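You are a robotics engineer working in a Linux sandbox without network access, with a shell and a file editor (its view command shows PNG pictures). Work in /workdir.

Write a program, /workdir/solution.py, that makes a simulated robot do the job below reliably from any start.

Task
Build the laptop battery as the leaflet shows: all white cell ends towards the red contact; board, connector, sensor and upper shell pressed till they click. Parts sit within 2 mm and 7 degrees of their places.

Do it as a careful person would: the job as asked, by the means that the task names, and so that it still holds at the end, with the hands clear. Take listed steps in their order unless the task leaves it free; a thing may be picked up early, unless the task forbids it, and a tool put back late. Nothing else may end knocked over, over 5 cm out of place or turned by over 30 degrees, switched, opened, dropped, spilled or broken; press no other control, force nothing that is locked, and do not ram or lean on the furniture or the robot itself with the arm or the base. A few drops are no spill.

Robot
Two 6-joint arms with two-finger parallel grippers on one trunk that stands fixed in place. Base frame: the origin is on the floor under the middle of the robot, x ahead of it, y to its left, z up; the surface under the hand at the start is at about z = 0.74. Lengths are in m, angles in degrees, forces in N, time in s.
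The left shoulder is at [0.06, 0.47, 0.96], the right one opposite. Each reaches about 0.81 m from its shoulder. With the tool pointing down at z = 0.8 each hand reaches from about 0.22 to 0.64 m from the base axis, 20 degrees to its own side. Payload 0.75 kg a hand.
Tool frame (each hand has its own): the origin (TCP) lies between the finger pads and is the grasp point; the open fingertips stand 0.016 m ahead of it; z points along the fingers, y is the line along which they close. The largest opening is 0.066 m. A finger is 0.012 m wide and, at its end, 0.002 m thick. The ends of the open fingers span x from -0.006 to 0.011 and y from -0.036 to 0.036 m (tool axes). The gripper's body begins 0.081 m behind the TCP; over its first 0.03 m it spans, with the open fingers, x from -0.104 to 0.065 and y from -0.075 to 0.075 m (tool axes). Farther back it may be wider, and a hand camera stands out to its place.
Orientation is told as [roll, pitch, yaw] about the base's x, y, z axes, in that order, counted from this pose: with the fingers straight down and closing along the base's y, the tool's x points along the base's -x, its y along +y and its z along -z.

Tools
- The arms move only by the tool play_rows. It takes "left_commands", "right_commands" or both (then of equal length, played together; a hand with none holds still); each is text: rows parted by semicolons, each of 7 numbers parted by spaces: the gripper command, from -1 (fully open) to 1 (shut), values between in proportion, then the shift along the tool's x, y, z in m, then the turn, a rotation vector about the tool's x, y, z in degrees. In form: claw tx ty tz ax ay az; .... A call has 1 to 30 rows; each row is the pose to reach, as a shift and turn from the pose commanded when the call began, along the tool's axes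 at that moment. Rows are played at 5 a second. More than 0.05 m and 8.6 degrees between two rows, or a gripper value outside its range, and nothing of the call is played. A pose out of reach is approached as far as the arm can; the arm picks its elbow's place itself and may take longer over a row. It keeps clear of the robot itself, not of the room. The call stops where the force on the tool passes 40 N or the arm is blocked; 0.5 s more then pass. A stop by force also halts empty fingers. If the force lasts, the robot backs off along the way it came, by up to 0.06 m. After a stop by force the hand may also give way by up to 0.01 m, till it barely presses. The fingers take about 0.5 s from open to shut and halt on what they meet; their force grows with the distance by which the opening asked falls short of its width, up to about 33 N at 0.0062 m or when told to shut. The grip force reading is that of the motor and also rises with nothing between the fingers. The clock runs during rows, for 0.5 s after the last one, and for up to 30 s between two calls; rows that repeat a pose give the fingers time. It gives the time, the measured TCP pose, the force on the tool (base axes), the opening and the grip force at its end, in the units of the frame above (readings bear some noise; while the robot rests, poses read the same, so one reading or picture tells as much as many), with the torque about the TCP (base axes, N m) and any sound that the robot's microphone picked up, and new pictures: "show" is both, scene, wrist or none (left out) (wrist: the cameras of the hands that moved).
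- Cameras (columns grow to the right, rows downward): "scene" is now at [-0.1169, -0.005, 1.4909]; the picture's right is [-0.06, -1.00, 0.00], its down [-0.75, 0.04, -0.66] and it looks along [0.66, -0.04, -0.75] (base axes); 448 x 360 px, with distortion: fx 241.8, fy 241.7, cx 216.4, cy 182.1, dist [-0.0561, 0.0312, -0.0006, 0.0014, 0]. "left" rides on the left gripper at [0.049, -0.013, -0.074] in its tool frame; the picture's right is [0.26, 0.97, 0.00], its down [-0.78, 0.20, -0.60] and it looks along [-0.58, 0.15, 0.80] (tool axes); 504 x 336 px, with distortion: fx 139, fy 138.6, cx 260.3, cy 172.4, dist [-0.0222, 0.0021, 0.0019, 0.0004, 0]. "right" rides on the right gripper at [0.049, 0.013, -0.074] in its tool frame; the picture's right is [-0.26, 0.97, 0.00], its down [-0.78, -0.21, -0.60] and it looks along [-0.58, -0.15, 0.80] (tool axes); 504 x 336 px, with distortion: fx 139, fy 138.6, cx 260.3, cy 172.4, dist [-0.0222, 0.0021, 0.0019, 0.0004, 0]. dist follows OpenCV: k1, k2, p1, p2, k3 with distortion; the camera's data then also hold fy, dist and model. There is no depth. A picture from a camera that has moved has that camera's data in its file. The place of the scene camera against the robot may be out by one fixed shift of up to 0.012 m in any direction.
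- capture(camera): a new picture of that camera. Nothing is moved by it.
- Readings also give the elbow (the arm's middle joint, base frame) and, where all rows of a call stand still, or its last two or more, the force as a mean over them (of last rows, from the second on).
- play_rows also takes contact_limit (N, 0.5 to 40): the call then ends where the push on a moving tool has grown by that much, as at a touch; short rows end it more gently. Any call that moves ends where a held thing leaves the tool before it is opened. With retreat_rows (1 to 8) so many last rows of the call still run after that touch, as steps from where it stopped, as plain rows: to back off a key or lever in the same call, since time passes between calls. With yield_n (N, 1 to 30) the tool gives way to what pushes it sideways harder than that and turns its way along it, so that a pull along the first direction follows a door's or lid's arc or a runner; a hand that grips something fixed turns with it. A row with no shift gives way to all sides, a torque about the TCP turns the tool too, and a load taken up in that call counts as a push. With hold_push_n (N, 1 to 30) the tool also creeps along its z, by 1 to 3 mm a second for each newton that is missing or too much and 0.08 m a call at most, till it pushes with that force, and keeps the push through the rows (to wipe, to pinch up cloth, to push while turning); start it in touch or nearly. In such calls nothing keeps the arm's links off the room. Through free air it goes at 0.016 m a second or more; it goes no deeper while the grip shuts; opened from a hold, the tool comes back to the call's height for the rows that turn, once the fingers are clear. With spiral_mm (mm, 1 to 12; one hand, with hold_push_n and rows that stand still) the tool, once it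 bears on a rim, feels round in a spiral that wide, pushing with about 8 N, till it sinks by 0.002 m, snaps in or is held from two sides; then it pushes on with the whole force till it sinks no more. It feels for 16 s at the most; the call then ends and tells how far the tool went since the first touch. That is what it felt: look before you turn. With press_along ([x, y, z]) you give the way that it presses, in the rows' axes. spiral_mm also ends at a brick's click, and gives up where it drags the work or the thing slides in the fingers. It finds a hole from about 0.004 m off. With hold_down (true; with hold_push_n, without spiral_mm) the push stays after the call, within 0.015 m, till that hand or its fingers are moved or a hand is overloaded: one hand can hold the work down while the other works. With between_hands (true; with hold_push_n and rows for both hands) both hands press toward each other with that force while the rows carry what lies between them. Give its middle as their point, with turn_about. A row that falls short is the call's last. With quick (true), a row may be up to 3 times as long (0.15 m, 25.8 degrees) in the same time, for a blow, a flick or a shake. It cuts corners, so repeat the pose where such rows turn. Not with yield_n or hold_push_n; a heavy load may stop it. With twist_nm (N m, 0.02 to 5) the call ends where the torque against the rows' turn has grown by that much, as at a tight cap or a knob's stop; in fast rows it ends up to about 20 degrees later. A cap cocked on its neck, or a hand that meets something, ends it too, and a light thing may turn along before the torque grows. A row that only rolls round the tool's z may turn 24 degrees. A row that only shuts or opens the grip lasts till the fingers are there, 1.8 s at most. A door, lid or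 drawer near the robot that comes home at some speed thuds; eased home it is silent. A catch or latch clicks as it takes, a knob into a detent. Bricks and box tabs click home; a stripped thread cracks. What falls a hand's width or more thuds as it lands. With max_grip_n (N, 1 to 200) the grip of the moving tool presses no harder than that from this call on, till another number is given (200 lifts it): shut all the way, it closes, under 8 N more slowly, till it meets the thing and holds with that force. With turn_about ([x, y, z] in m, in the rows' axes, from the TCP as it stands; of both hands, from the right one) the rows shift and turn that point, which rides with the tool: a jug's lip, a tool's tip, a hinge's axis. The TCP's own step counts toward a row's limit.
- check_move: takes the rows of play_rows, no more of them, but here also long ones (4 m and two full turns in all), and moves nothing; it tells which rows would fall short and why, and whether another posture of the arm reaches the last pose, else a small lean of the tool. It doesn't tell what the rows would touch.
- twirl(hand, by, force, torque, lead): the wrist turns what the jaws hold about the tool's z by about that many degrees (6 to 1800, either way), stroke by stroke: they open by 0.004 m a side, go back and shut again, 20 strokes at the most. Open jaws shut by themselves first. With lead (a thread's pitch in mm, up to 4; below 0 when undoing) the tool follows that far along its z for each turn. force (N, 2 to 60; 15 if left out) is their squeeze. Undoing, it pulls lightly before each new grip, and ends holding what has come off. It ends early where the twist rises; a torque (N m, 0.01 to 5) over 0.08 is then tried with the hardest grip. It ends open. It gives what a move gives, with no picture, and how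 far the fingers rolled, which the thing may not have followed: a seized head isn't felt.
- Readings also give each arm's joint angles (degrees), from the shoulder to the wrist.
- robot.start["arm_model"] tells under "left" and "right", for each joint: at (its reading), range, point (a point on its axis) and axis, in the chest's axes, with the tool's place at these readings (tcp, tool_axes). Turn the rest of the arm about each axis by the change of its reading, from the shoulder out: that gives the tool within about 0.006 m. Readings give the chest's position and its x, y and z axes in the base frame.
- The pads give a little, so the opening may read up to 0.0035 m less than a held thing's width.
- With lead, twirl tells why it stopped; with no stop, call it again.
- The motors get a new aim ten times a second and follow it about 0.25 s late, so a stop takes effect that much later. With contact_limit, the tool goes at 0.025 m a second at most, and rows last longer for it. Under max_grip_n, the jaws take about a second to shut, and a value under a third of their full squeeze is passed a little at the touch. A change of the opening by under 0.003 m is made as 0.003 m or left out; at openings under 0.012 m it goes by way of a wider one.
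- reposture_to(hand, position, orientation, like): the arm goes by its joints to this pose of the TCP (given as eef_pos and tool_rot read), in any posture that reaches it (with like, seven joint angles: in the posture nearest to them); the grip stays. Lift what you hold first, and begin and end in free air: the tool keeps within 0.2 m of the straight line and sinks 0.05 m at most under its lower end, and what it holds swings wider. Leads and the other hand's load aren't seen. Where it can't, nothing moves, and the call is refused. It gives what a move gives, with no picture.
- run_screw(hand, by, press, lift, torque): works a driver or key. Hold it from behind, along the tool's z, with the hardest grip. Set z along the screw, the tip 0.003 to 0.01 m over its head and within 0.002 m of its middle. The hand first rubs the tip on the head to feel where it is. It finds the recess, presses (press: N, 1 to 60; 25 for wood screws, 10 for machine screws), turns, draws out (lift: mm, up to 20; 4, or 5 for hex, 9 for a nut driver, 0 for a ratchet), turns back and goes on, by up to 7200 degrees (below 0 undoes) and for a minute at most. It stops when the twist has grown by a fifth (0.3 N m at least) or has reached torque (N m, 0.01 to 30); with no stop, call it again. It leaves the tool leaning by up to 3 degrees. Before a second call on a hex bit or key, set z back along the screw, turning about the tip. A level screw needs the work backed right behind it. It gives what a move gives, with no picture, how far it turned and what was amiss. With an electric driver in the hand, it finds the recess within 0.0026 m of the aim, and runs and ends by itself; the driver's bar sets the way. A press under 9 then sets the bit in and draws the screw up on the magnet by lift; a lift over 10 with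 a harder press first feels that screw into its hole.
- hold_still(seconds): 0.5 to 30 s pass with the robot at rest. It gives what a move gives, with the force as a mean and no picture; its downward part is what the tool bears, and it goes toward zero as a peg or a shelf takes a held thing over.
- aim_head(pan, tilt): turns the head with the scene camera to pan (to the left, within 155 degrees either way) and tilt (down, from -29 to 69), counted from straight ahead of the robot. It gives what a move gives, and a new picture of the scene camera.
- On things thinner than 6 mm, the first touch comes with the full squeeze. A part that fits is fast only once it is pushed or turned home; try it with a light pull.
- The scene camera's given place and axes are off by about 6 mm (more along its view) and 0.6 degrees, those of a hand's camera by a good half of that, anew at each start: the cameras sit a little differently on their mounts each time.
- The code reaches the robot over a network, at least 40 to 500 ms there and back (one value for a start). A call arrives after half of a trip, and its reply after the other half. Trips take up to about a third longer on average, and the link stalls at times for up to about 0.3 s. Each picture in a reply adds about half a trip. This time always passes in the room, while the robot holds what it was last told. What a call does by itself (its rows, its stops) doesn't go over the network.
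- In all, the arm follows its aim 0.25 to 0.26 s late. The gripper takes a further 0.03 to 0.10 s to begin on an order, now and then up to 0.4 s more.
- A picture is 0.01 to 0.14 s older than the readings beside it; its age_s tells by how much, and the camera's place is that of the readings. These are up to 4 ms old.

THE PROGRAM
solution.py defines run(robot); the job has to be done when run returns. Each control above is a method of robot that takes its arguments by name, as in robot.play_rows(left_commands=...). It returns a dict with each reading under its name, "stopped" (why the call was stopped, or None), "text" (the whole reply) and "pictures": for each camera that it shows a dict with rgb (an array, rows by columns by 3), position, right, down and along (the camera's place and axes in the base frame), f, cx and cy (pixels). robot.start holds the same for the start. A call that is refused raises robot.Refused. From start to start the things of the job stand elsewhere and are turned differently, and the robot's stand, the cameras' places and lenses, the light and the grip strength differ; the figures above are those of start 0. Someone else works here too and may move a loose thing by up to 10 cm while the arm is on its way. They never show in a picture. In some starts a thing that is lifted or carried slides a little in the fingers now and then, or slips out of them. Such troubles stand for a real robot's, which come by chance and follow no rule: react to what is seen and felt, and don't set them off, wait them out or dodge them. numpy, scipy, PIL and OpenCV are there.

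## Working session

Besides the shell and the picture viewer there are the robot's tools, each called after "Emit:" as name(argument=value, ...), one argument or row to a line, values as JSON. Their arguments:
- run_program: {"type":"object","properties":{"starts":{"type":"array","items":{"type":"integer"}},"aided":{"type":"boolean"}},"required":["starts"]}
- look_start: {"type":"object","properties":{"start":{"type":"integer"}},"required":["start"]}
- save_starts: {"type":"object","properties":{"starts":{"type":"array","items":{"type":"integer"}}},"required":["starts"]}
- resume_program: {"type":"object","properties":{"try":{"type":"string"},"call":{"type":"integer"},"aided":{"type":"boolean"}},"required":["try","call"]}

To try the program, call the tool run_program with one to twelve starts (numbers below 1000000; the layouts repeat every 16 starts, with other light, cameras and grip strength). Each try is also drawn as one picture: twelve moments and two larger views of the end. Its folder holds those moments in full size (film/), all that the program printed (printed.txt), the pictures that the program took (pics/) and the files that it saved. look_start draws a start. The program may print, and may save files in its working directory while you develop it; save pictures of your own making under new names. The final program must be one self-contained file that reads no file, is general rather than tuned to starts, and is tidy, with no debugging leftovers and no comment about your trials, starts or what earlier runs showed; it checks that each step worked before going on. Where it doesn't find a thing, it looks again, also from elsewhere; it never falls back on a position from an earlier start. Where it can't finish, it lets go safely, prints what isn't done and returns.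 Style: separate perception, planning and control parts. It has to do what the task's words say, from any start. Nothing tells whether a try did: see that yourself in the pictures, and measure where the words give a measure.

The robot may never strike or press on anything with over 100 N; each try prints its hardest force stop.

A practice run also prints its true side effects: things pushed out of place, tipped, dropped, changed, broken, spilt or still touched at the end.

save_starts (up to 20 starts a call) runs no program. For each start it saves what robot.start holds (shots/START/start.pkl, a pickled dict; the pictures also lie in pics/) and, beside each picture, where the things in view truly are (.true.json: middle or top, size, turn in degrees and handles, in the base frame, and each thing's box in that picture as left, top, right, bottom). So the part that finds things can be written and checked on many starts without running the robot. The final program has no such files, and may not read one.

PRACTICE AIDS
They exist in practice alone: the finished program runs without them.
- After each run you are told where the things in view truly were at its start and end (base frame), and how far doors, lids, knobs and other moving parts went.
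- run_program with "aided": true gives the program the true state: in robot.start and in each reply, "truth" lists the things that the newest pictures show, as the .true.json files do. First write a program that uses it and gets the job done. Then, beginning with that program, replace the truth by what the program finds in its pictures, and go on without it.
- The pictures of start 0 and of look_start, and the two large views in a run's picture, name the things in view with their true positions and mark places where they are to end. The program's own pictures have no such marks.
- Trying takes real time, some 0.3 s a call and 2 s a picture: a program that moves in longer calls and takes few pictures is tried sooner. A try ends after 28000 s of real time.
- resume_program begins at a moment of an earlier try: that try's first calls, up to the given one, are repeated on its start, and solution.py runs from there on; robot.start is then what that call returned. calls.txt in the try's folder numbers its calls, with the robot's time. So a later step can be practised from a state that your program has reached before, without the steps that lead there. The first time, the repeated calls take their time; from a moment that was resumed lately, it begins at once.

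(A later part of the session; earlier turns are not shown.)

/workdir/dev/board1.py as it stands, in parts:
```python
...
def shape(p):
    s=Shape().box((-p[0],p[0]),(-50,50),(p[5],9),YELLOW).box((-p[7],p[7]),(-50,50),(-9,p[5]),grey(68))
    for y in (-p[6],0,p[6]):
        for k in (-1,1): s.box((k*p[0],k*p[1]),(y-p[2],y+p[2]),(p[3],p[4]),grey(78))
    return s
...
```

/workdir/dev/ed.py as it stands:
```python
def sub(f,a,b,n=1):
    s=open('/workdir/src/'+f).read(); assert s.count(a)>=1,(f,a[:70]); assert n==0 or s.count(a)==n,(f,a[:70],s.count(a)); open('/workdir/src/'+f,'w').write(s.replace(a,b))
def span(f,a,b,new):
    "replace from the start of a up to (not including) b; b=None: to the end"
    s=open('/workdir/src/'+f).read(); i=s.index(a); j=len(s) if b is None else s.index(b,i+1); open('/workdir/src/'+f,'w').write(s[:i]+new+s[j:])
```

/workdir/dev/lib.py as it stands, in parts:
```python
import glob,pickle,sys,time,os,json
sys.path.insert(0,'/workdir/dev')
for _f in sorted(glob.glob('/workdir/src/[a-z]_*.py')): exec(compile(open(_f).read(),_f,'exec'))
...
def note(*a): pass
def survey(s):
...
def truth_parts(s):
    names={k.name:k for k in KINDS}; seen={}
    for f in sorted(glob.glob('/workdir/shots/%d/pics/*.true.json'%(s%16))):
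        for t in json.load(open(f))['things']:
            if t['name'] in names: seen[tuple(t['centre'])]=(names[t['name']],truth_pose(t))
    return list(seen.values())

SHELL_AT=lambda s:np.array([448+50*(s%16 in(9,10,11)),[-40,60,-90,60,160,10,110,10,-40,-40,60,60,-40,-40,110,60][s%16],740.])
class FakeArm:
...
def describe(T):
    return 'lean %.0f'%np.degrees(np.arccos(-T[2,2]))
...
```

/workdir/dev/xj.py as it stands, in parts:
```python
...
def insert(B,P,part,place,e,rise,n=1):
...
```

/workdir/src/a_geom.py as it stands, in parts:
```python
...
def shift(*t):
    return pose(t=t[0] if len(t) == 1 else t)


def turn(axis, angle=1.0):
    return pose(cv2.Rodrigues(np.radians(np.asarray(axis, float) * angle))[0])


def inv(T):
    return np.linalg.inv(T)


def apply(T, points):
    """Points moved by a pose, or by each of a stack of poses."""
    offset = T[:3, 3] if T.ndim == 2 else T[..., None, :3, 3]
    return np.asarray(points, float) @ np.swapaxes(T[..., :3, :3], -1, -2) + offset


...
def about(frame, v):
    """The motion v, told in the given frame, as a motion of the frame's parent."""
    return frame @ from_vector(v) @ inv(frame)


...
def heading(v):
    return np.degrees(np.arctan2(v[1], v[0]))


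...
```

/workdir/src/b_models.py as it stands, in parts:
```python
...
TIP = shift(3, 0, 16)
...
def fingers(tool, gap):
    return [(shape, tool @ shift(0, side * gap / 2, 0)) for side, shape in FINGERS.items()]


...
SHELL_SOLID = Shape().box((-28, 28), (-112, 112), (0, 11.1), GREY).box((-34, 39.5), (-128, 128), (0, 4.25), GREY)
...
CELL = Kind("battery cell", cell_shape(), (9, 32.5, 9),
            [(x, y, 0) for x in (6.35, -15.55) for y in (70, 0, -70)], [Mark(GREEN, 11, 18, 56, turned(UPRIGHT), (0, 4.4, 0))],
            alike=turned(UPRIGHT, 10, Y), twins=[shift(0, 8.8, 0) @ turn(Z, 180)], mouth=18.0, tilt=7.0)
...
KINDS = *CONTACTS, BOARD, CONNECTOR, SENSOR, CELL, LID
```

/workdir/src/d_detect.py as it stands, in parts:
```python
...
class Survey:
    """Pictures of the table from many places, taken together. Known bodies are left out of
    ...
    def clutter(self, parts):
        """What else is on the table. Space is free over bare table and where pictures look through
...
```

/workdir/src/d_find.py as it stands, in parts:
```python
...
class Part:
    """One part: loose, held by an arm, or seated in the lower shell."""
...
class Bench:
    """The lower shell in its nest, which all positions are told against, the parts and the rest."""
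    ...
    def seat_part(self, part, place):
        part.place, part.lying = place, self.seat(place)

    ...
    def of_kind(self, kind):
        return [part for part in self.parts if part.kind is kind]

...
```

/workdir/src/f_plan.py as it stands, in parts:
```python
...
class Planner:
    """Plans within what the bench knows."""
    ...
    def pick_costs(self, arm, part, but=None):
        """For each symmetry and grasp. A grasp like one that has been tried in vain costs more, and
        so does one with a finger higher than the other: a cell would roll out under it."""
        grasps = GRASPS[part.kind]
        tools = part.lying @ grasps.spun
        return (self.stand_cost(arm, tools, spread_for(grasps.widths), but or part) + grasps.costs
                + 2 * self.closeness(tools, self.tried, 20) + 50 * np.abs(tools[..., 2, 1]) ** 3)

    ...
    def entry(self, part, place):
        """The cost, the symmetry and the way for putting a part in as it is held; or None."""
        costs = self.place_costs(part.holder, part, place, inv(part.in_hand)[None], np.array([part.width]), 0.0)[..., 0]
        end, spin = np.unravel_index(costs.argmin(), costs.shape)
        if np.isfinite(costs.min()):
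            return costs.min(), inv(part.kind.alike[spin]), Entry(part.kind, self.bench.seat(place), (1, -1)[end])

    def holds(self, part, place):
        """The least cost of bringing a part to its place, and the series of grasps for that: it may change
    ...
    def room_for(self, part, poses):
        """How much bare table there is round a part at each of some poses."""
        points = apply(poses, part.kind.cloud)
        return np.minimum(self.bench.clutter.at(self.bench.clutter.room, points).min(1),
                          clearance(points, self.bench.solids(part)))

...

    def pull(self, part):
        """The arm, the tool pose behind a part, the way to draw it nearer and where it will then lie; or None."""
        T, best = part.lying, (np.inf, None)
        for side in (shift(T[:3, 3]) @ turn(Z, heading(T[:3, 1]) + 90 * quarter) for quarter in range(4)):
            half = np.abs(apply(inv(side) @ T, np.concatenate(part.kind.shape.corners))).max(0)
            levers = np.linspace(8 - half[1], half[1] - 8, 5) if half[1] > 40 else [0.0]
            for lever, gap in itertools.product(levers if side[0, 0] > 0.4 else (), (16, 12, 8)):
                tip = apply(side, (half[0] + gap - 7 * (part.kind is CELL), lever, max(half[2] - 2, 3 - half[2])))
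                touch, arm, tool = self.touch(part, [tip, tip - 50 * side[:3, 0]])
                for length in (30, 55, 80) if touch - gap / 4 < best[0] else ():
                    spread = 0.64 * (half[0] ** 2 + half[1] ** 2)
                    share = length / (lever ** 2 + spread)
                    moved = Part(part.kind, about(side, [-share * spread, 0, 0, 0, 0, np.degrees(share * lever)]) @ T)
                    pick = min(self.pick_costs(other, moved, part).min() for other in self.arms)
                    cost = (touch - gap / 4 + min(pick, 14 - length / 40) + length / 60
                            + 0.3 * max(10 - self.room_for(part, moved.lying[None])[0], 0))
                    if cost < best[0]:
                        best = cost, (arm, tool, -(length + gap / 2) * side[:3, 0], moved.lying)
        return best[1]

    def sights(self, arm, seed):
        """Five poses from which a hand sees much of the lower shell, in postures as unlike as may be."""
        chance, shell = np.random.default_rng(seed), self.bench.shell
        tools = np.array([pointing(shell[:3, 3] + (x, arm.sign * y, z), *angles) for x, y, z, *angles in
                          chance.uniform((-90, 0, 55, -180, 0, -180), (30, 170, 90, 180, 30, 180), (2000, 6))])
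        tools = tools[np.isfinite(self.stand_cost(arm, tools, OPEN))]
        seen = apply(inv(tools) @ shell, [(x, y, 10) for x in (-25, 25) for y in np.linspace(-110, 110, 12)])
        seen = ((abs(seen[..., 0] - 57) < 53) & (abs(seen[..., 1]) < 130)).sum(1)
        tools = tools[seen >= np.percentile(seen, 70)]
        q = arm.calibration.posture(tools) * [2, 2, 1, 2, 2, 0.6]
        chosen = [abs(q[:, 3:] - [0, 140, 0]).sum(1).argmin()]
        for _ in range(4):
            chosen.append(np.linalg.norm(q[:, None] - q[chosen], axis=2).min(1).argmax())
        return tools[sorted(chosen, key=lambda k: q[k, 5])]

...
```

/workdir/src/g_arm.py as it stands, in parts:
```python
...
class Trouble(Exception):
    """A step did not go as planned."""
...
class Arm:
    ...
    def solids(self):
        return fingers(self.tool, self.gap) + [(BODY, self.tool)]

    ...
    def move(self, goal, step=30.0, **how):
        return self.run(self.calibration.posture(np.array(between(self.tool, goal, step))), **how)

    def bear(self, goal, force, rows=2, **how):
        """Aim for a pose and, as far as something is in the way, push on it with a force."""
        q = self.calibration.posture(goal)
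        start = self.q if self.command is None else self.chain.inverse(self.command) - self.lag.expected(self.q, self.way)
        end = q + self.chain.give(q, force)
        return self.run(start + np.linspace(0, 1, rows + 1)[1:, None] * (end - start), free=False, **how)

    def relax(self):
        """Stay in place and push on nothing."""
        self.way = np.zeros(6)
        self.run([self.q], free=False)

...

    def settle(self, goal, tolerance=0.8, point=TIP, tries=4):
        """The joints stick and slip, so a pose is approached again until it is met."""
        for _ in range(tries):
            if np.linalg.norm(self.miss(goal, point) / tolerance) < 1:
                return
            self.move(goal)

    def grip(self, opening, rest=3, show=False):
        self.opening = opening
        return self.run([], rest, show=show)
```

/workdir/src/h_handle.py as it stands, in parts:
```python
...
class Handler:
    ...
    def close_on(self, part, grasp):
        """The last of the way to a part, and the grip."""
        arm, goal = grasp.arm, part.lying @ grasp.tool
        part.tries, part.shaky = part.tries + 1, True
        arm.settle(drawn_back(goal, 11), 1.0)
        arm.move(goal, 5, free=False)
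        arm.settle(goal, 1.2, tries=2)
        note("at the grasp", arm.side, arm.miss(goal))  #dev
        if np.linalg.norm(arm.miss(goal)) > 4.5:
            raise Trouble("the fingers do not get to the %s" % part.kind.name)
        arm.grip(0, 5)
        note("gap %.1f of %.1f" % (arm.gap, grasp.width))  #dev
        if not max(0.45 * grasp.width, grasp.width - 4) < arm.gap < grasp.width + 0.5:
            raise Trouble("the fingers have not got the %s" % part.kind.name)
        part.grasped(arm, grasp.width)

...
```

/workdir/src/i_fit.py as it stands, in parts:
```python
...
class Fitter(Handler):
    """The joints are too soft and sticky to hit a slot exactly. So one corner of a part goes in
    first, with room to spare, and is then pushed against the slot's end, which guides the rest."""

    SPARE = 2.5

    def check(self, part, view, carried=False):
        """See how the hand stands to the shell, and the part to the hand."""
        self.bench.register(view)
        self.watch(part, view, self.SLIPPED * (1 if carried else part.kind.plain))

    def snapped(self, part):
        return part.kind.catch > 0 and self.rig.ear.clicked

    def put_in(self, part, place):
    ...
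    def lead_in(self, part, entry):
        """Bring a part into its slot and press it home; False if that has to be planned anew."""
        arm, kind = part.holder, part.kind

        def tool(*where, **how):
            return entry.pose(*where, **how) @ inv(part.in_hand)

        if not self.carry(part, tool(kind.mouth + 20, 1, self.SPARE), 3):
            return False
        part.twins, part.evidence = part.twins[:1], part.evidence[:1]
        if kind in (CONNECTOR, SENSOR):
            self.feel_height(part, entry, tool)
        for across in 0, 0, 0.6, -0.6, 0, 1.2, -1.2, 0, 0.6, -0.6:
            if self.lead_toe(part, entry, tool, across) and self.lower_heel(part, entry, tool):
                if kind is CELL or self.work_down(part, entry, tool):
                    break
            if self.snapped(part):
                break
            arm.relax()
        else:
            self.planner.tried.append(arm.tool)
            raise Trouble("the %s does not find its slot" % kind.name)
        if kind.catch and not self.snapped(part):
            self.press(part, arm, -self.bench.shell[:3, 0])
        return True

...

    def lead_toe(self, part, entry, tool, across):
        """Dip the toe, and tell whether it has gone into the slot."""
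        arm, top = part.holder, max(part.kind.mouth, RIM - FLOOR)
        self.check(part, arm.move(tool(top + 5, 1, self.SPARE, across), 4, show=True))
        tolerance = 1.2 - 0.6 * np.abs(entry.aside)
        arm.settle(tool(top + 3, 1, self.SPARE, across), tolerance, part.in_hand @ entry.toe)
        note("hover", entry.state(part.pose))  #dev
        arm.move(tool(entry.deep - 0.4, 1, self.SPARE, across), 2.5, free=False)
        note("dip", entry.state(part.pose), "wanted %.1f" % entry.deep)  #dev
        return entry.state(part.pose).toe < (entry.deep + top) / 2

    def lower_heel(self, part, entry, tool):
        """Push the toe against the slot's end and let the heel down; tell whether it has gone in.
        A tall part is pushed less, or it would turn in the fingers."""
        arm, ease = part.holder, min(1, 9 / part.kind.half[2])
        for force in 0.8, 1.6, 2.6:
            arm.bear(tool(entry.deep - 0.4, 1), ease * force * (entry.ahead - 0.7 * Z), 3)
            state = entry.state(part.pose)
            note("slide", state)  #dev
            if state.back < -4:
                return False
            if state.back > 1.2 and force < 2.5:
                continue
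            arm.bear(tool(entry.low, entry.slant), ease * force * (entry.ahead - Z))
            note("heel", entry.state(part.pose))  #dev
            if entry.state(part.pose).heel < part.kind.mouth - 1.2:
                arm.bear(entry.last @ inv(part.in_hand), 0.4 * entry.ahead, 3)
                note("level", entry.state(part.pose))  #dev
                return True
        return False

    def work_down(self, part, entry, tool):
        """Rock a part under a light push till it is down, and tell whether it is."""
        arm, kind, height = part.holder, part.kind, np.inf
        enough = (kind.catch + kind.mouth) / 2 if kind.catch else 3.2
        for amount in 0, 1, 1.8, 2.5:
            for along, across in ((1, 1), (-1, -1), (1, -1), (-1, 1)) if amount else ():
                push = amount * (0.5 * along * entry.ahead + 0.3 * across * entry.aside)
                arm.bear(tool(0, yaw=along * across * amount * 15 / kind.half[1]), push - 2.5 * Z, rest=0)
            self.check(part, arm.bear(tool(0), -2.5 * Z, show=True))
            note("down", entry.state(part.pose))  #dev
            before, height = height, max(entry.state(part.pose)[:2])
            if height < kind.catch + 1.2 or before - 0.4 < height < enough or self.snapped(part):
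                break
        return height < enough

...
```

```bash
cd /workdir && python3 - <<'E'
import sys; sys.path.insert(0,'/workdir/dev')
from ed import *
span('i_fit.py','        for across in 0, 0, 0.6','            if self.snapped(part):','''        for across, back in self.AIMS:
            if self.lead_toe(part, entry, tool, across, self.SPARE + back) and self.lower_heel(part, entry, tool):
                arm.bear(entry.last @ inv(part.in_hand), 0.4 * entry.ahead, 3)
                note("level", entry.state(part.pose))  #dev
                if kind is CELL or self.work_down(part, entry, tool):
                    break
''')
sub('i_fit.py','''    SPARE = 2.5
''','''    SPARE = 2.5
    AIMS = (0, 0), (0, 1), (0.6, 0), (-0.6, 1.5), (0, 3), (1.2, 1), (-1.2, 1), (0, -1), (0.6, 2.5), (-0.6, 0)
''')
sub('i_fit.py','def lead_toe(self, part, entry, tool, across):','def lead_toe(self, part, entry, tool, across, back):')
sub('i_fit.py','1, self.SPARE, across)','1, back, across)',3)
span('i_fit.py','    def lower_heel','    def work_down','''    def lower_heel(self, part, entry, tool):
        """Push the toe against the slot's end and let the heel down, if need be swinging it from side to side;
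        tell whether it may have gone in. A tall part is pushed less, or it would turn in the fingers."""
        arm, kind = part.holder, part.kind
        ease = min(1, 9 / kind.half[2])
        for force, swings in (0.8, [0]), (1.6, [0, 1, -1]), (2.6, [0, 2, -2]):
            arm.bear(tool(entry.deep - 0.4, 1), ease * force * (entry.ahead - 0.7 * Z), 3)
            state = entry.state(part.pose)
            note("slide", state)  #dev
            if state.back < -4:
                return False
            for swing in swings if state.back < 1.2 or force > 2.5 else ():
                yaw = entry.end * np.degrees(swing / 2 / kind.half[1])
                arm.bear(tool(entry.low, entry.slant, 0, swing / 2, yaw),
                         ease * force * (entry.ahead - Z) + 0.3 * swing * entry.aside)
                note("heel", entry.state(part.pose))  #dev
                if entry.state(part.pose).heel < kind.mouth - 1.2:
                    return True
        return kind.catch > 0

''')
sub('g_arm.py','''    def settle(self, goal, tolerance=0.8, point=TIP, tries=4):''','''    def settle(self, goal, tolerance=0.8, point=TIP, tries=4, free=True):''')
sub('g_arm.py','''                return
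            self.move(goal)''','''                return
            self.move(goal, free=free)''')
span('h_handle.py','        arm.settle(goal, 1.2, tries=2)','        note("gap','''        arm.settle(goal, 1.2, tries=2, free=False)
        miss = arm.miss(goal)
        note("at the grasp", arm.side, miss)  #dev
        if np.linalg.norm(miss) > 4.5:
            raise Trouble("the fingers do not get to the %s" % part.kind.name)
        if miss[2] < -0.8 and not part.holder:
            arm.relax()
        arm.grip(0, 5)
''')
span('f_plan.py','    def pull(self, part):','    def sights','''    def pull(self, part):
        """A way to shift a part with the fingertips to where it is easier to grip, or at least nearer: the arm,
        the tool pose behind the part, the shift and where the part will then lie; or None."""
        def remoteness(T):
            return min(np.linalg.norm(T[:3, 3] - arm.chain.shoulder) for arm in self.arms)

        T, best = part.lying, (np.inf, None)
        for side in (shift(T[:3, 3]) @ turn(Z, heading(T[:3, 1]) + 90 * quarter) for quarter in range(4)):
            half = np.abs(apply(inv(side) @ T, np.concatenate(part.kind.shape.corners))).max(0)
            spread, options = 0.64 * (half[0] ** 2 + half[1] ** 2), []
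            for lever, length in itertools.product(np.linspace(8 - half[1], half[1] - 8, 5) if half[1] > 40 else [0.0],
                                                   (18, 32, 55, 80)):
                share = length / (lever ** 2 + spread)
                moved = Part(part.kind, about(side, [-share * spread, 0, 0, 0, 0, np.degrees(share * lever)]) @ T)
                pick = min(self.pick_costs(arm, moved, part).min() for arm in self.arms)
                cost = (min(pick, 15 + (remoteness(moved.lying) - remoteness(T)) / 20) + length / 60 + 2 * (half[0] > 2 * half[1])
                        + 0.3 * max(10 - self.room_for(part, moved.lying[None])[0], 0))
                options += [(cost, lever, length, moved.lying, gap) for gap in (16, 12, 8)]
            for cost, lever, length, lying, gap in sorted(options, key=lambda option: option[0]):
                if cost - gap / 4 + 0.5 < best[0]:
                    tip = apply(side, (half[0] + gap - 7 * (part.kind is CELL), lever, max(half[2] - 2, 3 - half[2])))
                    touch, arm, tool = self.touch(part, [tip, tip - (length + gap / 2) * side[:3, 0]])
                    if cost + touch - gap / 4 < best[0]:
                        best = cost + touch - gap / 4, (arm, tool, -(length + gap / 2) * side[:3, 0], lying)
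        return best[1]

''')
E
cat > dev/t_pull.py <<'E'
from lib import *
for s in map(int,sys.argv[1:]):
    D,views,S=survey(s); tp=truth_parts(s); F=D['shell']@shift(-SHELL_AT(s))
    B=Bench(); B.shell=D['shell']; B.parts=[Part(k,F@T) for k,T in tp]
    sv=Survey(views+[S],[(SHELL_SOLID,D['shell'])]); B.clutter=sv.clutter(B.solids())
    arms=[FakeArm('left'),FakeArm('right')]; P=Planner(B,arms); out=[]
    for kind in KINDS:
        for p,place in zip(B.of_kind(kind),kind.places):
            for it in range(3):
                c,series=P.holds(p,place)
                txt='%s(%.0f,%.0f,h%.0f) %.1f %s'%(kind.name.split()[-1],*p.lying[:2,3],heading(p.lying[:3,1])%180,c,''.join(g.arm.side[0]+'~'*g.in_air for g in series or ()))
                if series is None or c>12 and kind is not CELL:
                    t=time.time(); pl=P.pull(p)
                    if pl is None: out.append(txt+' NOPULL'); break
                    out.append(txt+' pull %s way %s %s %.0fs'%(pl[0].side[0],pl[2][:2].round(),describe(pl[1]),time.time()-t)); p.lying=pl[3]
                else:
                    if c>7 or it: out.append(txt)
                    break
            B.seat_part(p,place)
    print(s%16,' | '.join(out),flush=True)
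E
(dev/py dev/t_pull.py 16 17 18 19 20 21 > /tmp/p1.txt 2>&1 &) ; dev/py dev/t_pull.py 22 23 24 25 26 27; sleep 20; cat /tmp/p1.txt
```

```text
6 connector(588,252,h163) 9.1 lr~l~ | shell(566,108,h92) 7.4 l
7 shell(599,-17,h91) inf  pull r way [-63.  -1.] lean 32 1s | shell(575,-17,h74) 3.4 r
8 sensor(606,-172,h64) 8.9 rlr~
9 board(658,-243,h60) 8.0 rl~ | sensor(398,-388,h179) 7.0 rlr~ | cell(662,78,h6) 7.7 l | shell(661,-66,h100) inf  pull r way [-87. -15.] lean 48 2s | shell(626,-72,h75) 4.5 r
10 shell(636,47,h92) inf  pull l way [-40.  -1.] lean 32 1s | shell(622,47,h102) 6.1 l
11 sensor(349,-284,h179) 8.9 rlr~ | cell(704,324,h96) 13.6 l
0 sensor(654,-180,h39) 13.0 rlr~ pull r way [-49. -40.] lean 40 0s | sensor(611,-215,h39) 7.8 rlr~ | cell(655,76,h86) 10.6 l
1 
2 connector(627,-215,h75) 8.0 rl~r~ | cell(624,-55,h92) 9.1 r | cell(662,142,h116) 15.0 lr~
3 board(631,-128,h93) inf  pull r way [-26.  -1.] lean 32 0s | board(617,-129,h83) 5.3 rl~ | shell(571,54,h87) 7.7 l
4 board(491,-168,h22) 10.7 rl~
5 
```

```bash
cd /workdir && ls && ls src dev && wc -l src/*.py && cat dev/build dev/save
```

```text
__pycache__
bak
dev
pics
runs
shots
solution.py
src
start0
v
dev:
arm1.pkl
arm1.py
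arm2.pkl
arm2.py
arm3.py
at.py
ba0.pkl
ba0.py
base.py
bloom1.py
board1.py
build
cases.py
cell1.py
cell2.py
cell3.py
det1.py
e1.py
e2.py
e3.py
e4.py
e5.py
e6.py
e7.py
e8.py
ed.py
ex.py
fing0.py
fing1.pkl
fing1.py
fits.py
fl.py
full.py
kin0.py
lib.py
look.py
minus1.py
mont.py
nest1.py
parts1.py
plan1.py
pres1.py
pres2.py
pres3.py
pres4.py
py
reach1.py
revs.py
roll1.py
save
sens1.py
shell1.pkl
shell2.pkl
shell3.py
shell4.pkl
shell4.py
shellfit.py
shellfit2.py
sl.py
slip1.py
steps.py
stiff.py
stops.py
t.py
t_86.py
t_body.py
t_calls.py
t_carve.py
t_cl.py
t_cl2.py
t_cnt.py
t_depth.py
t_kit.py
t_kit2.py
t_lid.py
t_lid2.py
t_pull.py
t_rel.py
t_side.py
t_things.py
tilt1.py
tilt2.py
trace.py
trunk.py
trunk2.py
whole.py
xj.py
z1.py

src:
a_geom.py
b_models.py
c_fit.py
d_detect.py
d_find.py
e_kin.py
f_plan.py
g_arm.py
h_handle.py
i_fit.py
j_job.py
   177 src/a_geom.py
   174 src/b_models.py
   272 src/c_fit.py
   263 src/d_detect.py
   278 src/d_find.py
   144 src/e_kin.py
   467 src/f_plan.py
   147 src/g_arm.py
   265 src/h_handle.py
   232 src/i_fit.py
   137 src/j_job.py
  2556 total
#!/bin/bash
cd /workdir; cat src/a_*.py src/[b-z]_*.py dev/trace.py "$@" > solution.py; python3 -m py_compile solution.py
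#!/bin/bash
cd /workdir; mkdir -p bak; d=bak/$(date +%d_%H%M)_$1; mkdir -p $d; cp -r src dev/*.py solution.py $d/
```

```bash
cd /workdir && dev/save r20; dev/build; cat src/j_job.py src/i_fit.py
```

```text
# ======================================================================================
# The job
# ======================================================================================

class Job:
    """Takes the steps of the leaflet in their order, each till its part is seen in place."""

    MOVES, SEARCHES, DEAR = 24, 4, 12.0

    def __init__(self, robot):
        self.rig = Rig(robot)
        self.bench, self.planner, self.hands = self.rig.bench, self.rig.planner, Fitter(self.rig)
        self.steps = [(kind, place) for kind in KINDS for place in kind.places]

    def done(self, place):
        return any(part.place is place for part in self.bench.parts)

    def loose(self, kind):
        return [part for part in self.bench.parts if part.kind is kind and part.place is None]

    def fill(self, kind, place):
        searches = pulls = 0
        self.rig.ear.clicked = False
        for _ in range(self.MOVES):
            trace_move(self)  #dev
            try:
                parts = self.loose(kind)
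                held = [part for part in parts if part.holder]
                started = [part for part in parts if not part.holder and self.hands.is_started(part, place)]
                if not parts:
                    searches += 1
                    if searches > self.SEARCHES:
                        return
                    self.rig.search(kind, searches > 1)
                elif started:
                    self.hands.press_home(started[0], place)
                else:
                    near = [part for part in parts if np.abs(self.bench.offset(part, place)).max() < 40]
                    plans = [(*self.planner.holds(part, place), part) for part in held or near or parts]
                    cost, series, part = min(plans, key=lambda plan: plan[0])
                    note("plan", kind.name, "%.1f" % cost, series and [(g.arm.side, g.in_air) for g in series], part.pose[:3, 3])  #dev
                    if not held and (series is None or cost > self.DEAR and pulls < 2 and kind is not CELL):
                        pulls += 1
                        self.hands.pull_nearer(part)
                    else:
                        self.advance(part, place, series)
            except Trouble as trouble:
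                note("TROUBLE", trouble)  #dev
                self.recover()
            if self.done(place):
                return

    def advance(self, part, place, series):
        if not part.holder:
            self.hands.pick(part, series[0])
        elif series is None:
            self.hands.set_down(part)
        elif len(series) == 1:
            self.hands.put_in(part, place)
        elif series[1].in_air:
            self.hands.hand_over(part, *series[:2])
        else:
            self.hands.set_down(part, series[1])

    def recover(self):
        """After trouble: notice what has been dropped, and get the hands clear of things, empty ones first."""
        for part in [part for part in self.bench.parts if part.holder and part.dropped]:
            self.bench.lose(part)
        holders = [part.holder for part in self.bench.parts]
        for arm in sorted(self.rig.arms, key=lambda arm: arm in holders):
            try:
                if arm in holders:
                    arm.move(shift(0, 0, 20) @ arm.tool, 5, free=False)
                elif distance(arm.tool, self.rig.parked(arm))[0] > 40:
                    arm.grip(min(arm.gap + 8, OPEN) if arm.gap > 0.5 and arm.opening == 0 else arm.opening)
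                    arm.move(drawn_back(arm.tool, 40), 8, free=False)
            except Trouble:
                pass

    def mend(self):
        """If a catch has been heard to let go, press again on the parts that have one, the nearest first."""
        ear, parts = self.rig.ear, [part for part in self.bench.parts if part.kind.catch and part.place is not None]
        spots = [(part, along) for part in parts for along in ((0, -30, 30) if part.kind is BOARD else (0,))]
        spots.sort(key=lambda spot: np.linalg.norm(apply(spot[0].lying, spot[1] * Y) - ear.popped_at))
        for part, along in spots:
            if ear.caught < len(parts):
                note("MEND", part.kind.name, along)  #dev
                ear.clicked = False
                try:
                    self.hands.press_on(part, along)
                except Trouble:
                    self.recover()
                self.bench.seat_part(part, part.place)
        ear.caught = len(parts)

    def work(self):
        """Before the upper shell hides them, it is seen that all the parts are still in their places."""
        self.rig.get_ready()
        for _ in range(3):
            self.take_steps(self.steps[:-1])
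            if self.rig.inspect():
                return self.take_steps(self.steps[-1:])
        raise Trouble("the parts do not stay in their places")

    def take_steps(self, steps):
        for kind, place in steps:
            if not self.done(place):
                trace_step(self, kind, place)  #dev
                self.fill(kind, place)
                if not self.done(place):
                    raise Trouble("the %s could not be fitted" % kind.name)
                self.mend()

    def clear_away(self):
        """Set down what is still held, and take the hands away."""
        for _ in range(3):
            try:
                for part in [part for part in self.bench.parts if part.holder]:
                    self.hands.set_down(part)
                for arm in self.rig.arms:
                    self.rig.park(arm)
                return
            except Trouble:
                self.recover()


def run(robot):
    job = Job(robot)
    trace_start(job)  #dev
    try:
        job.work()
    except Trouble as trouble:
        print("Stopped: %s." % trouble)
    job.clear_away()
    left = [kind.name for kind, place in job.steps if not job.done(place)]
    print("Not done: %s." % ", ".join(left) if left else "The battery is built.")
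    trace_end()  #dev
# ======================================================================================
# Control: putting parts into the lower shell
# ======================================================================================

class Fitter(Handler):
    """The joints are too soft and sticky to hit a slot exactly. So one corner of a part goes in
    first, with room to spare, and is then pushed against the slot's end, which guides the rest."""

    SPARE = 2.5
    AIMS = (0, 0), (0, 1), (0.6, 0), (-0.6, 1.5), (0, 3), (1.2, 1), (-1.2, 1), (0, -1), (0.6, 2.5), (-0.6, 0)

    def check(self, part, view, carried=False):
        """See how the hand stands to the shell, and the part to the hand."""
        self.bench.register(view)
        self.watch(part, view, self.SLIPPED * (1 if carried else part.kind.plain))

    def snapped(self, part):
        return part.kind.catch > 0 and self.rig.ear.clicked

    def put_in(self, part, place):
        kind = part.kind
        self.rig.make_way(part.holder)
        _, spin, entry = self.planner.entry(part, place)
        part.reframe(spin)
        try:
            if not (self.fold_on if kind is LID else self.lead_in)(part, entry):
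                return
        except Trouble:
            if not self.snapped(part):
                raise
        view = self.let_go(part)
        if kind is not LID:
            part.lying = self.bench.seat(place) @ shift(0, 0, 1 + kind.catch / 2)
        if kind is CONNECTOR and not self.snapped(part):
            part.doubt()
        self.review(part, place, view)

    def carry(self, part, tool, slip):
        """Bring a part over the shell, and tell whether it is still held as it was."""
        planned = part.in_hand
        self.check(part, self.rig.travel(part.holder, tool, show=True), True)
        return np.less(distance(planned, part.in_hand), (slip, 8)).all()

    def lead_in(self, part, entry):
        """Bring a part into its slot and press it home; False if that has to be planned anew."""
        arm, kind = part.holder, part.kind

        def tool(*where, **how):
            return entry.pose(*where, **how) @ inv(part.in_hand)

        if not self.carry(part, tool(kind.mouth + 20, 1, self.SPARE), 3):
            return False
        part.twins, part.evidence = part.twins[:1], part.evidence[:1]
        if kind in (CONNECTOR, SENSOR):
            self.feel_height(part, entry, tool)
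        for across, back in self.AIMS:
            if self.lead_toe(part, entry, tool, across, self.SPARE + back) and self.lower_heel(part, entry, tool):
                arm.bear(entry.last @ inv(part.in_hand), 0.4 * entry.ahead, 3)
                note("level", entry.state(part.pose))  #dev
                if kind is CELL or self.work_down(part, entry, tool):
                    break
            if self.snapped(part):
                break
            arm.relax()
        else:
            self.planner.tried.append(arm.tool)
            raise Trouble("the %s does not find its slot" % kind.name)
        if kind.catch and not self.snapped(part):
            self.press(part, arm, -self.bench.shell[:3, 0])
        return True

    def feel_height(self, part, entry, tool):
        """Stand a part on the wall beside its slot, which tells how far out the hand's height is."""
        arm, wall = part.holder, RIM - FLOOR
        self.check(part, arm.move(tool(wall + 6, across=-2.2), 4, show=True))
        arm.settle(tool(wall + 3.5, across=-2.2), 0.9)
        arm.move(tool(wall - 5.5, across=-2.2), 2.5, free=False)
        error = np.mean(entry.state(part.pose)[:2]) - wall
        note("felt", entry.state(part.pose), "error %.1f" % error)  #dev
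        if abs(error) < 3.5:
            entry.seat = shift(error * Z) @ entry.seat

    def lead_toe(self, part, entry, tool, across, back):
        """Dip the toe, and tell whether it has gone into the slot."""
        arm, top = part.holder, max(part.kind.mouth, RIM - FLOOR)
        self.check(part, arm.move(tool(top + 5, 1, back, across), 4, show=True))
        tolerance = 1.2 - 0.6 * np.abs(entry.aside)
        arm.settle(tool(top + 3, 1, back, across), tolerance, part.in_hand @ entry.toe)
        note("hover", entry.state(part.pose))  #dev
        arm.move(tool(entry.deep - 0.4, 1, back, across), 2.5, free=False)
        note("dip", entry.state(part.pose), "wanted %.1f" % entry.deep)  #dev
        return entry.state(part.pose).toe < (entry.deep + top) / 2

    def lower_heel(self, part, entry, tool):
        """Push the toe against the slot's end and let the heel down, if need be swinging it from side to side;
        tell whether it may have gone in. A tall part is pushed less, or it would turn in the fingers."""
        arm, kind = part.holder, part.kind
        ease = min(1, 9 / kind.half[2])
        for force, swings in (0.8, [0]), (1.6, [0, 1, -1]), (2.6, [0, 2, -2]):
            arm.bear(tool(entry.deep - 0.4, 1), ease * force * (entry.ahead - 0.7 * Z), 3)
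            state = entry.state(part.pose)
            note("slide", state)  #dev
            if state.back < -4:
                return False
            for swing in swings if state.back < 1.2 or force > 2.5 else ():
                yaw = entry.end * np.degrees(swing / 2 / kind.half[1])
                arm.bear(tool(entry.low, entry.slant, 0, swing / 2, yaw),
                         ease * force * (entry.ahead - Z) + 0.3 * swing * entry.aside)
                note("heel", entry.state(part.pose))  #dev
                if entry.state(part.pose).heel < kind.mouth - 1.2:
                    return True
        return kind.catch > 0

    def work_down(self, part, entry, tool):
        """Rock a part under a light push till it is down, and tell whether it is."""
        arm, kind, height = part.holder, part.kind, np.inf
        enough = (kind.catch + kind.mouth) / 2 if kind.catch else 3.2
        for amount in 0, 1, 1.8, 2.5:
            for along, across in ((1, 1), (-1, -1), (1, -1), (-1, 1)) if amount else ():
                push = amount * (0.5 * along * entry.ahead + 0.3 * across * entry.aside)
                arm.bear(tool(0, yaw=along * across * amount * 15 / kind.half[1]), push - 2.5 * Z, rest=0)
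            self.check(part, arm.bear(tool(0), -2.5 * Z, show=True))
            note("down", entry.state(part.pose))  #dev
            before, height = height, max(entry.state(part.pose)[:2])
            if height < kind.catch + 1.2 or before - 0.4 < height < enough or self.snapped(part):
                break
        return height < enough

    def press(self, part, arm, inward):
        """Press down harder and harder till a part clicks. A slight slant keeps the shell from tipping."""
        start = arm.tool
        for force in range(6, 27 if part.kind.catch else 9, 2):
            arm.bear(start, force * (0.08 * inward - Z), 1)
            note("press", force, "reads %.0f" % arm.force, -arm.miss(start))  #dev
            if self.snapped(part) or arm.force > 33 or np.linalg.norm(arm.miss(start)) > 7:
                break

    def review(self, part, place, view):
        """See whether a part that has been let go sits in its place. A click is proof of that."""
        bench, spread = self.bench, part.kind.plain * np.array([1, 1, 3, 3, 3, 1.5])
        bench.register(view)
        if self.snapped(part):
            return bench.seat_part(part, place)
        seen = bench.locate(part, [view], spread)
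        for goal in () if seen else self.planner.closer_sights(view.arm, part.lying[:3, 3]):
            view = self.rig.travel(view.arm, goal, show=True)
            bench.register(view)
            seen = seen or bench.locate(part, [view], 2 * spread)
        offset = bench.offset(part, place)
        note("review", part.kind.name, offset.ravel(), seen)  #dev
        if not seen:
            bench.lose(part)
            raise Trouble("the %s is not in its place" % part.kind.name)
        if not part.kind.catch and max(np.abs(offset[:, :2]).max(), offset[:, 2].max()) < 3:
            bench.seat_part(part, place)

    def is_started(self, part, place):
        """Whether a loose part is in its slot, but not home, and pressing on it may help."""
        offset = self.bench.offset(part, place)
        return part.presses < 3 and np.abs(offset[:, :2]).max() < 2.5 and offset[:, 2].max() < part.kind.mouth - 1.0

    def press_home(self, part, place):
        """Press on the higher half of a part that is in its slot."""
        bench, heights = self.bench, self.bench.offset(part, place)[:, 2]
        part.presses += 1
        view = self.press_on(part, 0.5 * min(part.kind.half[1], 50) * np.clip(heights[1] - heights[0], -1, 1))
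        part.lying = shift((bench.seat(place)[2, 3] - part.lying[2, 3]) / 2 * Z) @ part.lying
        self.review(part, place, view)

    def press_on(self, part, along):
        """Press with the fingertips on top of a part, that far from its middle, and give a picture of it."""
        bench, across = self.bench, heading(part.lying[:3, 1]) - 90

        def point():
            return apply(part.lying, along * Y) + part.kind.half[2] * Z

        cost, arm, tool = self.planner.touch(part, [point() + 3 * Z], (across, across + 180))
        if np.isinf(cost):
            raise Trouble("the %s cannot be pressed" % part.kind.name)
        self.rig.make_way(arm)
        tool, arm.opening = shift(-point() - 3 * Z) @ tool, 36
        view = self.rig.travel(arm, drawn_back(shift(point()) @ tool, 25), show=True)
        bench.register(view)
        bench.locate(part, [view], self.NEAR / 2)
        arm.opening = 0
        self.touch(arm, shift(point()) @ tool)
        self.press(part, arm, -bench.shell[:3, 0])
        return self.lift_off(arm)

    def fold_on(self, lid, entry):
        """Hook a front corner of the upper shell over the lip, draw it up to the lip, and fold it down.
        It is pressed at once only if it is held near its middle. False if that has to be planned anew."""
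        arm, seat, grip = lid.holder, entry.seat, (inv(lid.in_hand) @ TIP)[1, 3]
        end, central = 1 if grip > 0 else -1, abs(grip) < 62
        corners = LID.half * [(-1, end, -1), (-1, -end, -1), (1, end, -1), (1, -end, -1)]
        inward = seat[:3, 0] - end * seat[:3, 1]

        def tool(height, out=(0, 0), tilt=0.0, roll=0.0):
            tipped = about(shift(corners[0]), [0, 0, 0, -end * tilt, -roll, 0])
            return seat @ shift(-out[0], end * out[1], height) @ tipped @ inv(lid.in_hand)

        def state():
            return apply(inv(seat) @ lid.pose, corners) - corners

        if not self.carry(lid, tool(26, (65, 0)), 5):
            return False
        arm.move(tool(22), 15)
        arm.settle(tool(20, (0, 0), 0.7, 4), 1.0)
        arm.move(tool(6, (0.5, 0.5), 0.7, 4), 4)
        for count, out in enumerate([(1, 1), (1, 1), (2, 2), (0.3, 2), (2, 0.3)]):
            if count:
                arm.relax()
            arm.move(tool(4.5, out, 0.7, 4), 3, free=False)
            arm.settle(tool(4, out, 0.7, 4), 0.8)
            note("lid hover", state().ravel())  #dev
            arm.bear(tool(-1, out, 0.7, 4), -1.0 * Z, 3)
            note("lid corner", state().ravel())  #dev
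            arm.bear(tool(0, (0, 0), 0.7, 4), 1.5 * inward - 1.5 * Z, 3)
            note("lid drawn", state().ravel())  #dev
            arm.bear(tool(0, (0, 0), 0, 4), 1.5 * inward - 2 * Z, 2)
            note("lid edge", state().ravel())  #dev
            arm.bear(tool(0), 1.0 * inward - 3 * Z, 4)
            note("lid folded", state().ravel())  #dev
            self.check(lid, arm.bear(tool(0), -4 * Z, show=True))
            note("lid seen", state().ravel())  #dev
            level = state()[:, 2].max() < 5.5
            if central:
                self.press(lid, arm, 0 * X)
            note("lid pressed", state().ravel())  #dev
            if self.snapped(lid) or level and (count > 1 or not central):
                break
        return True
```

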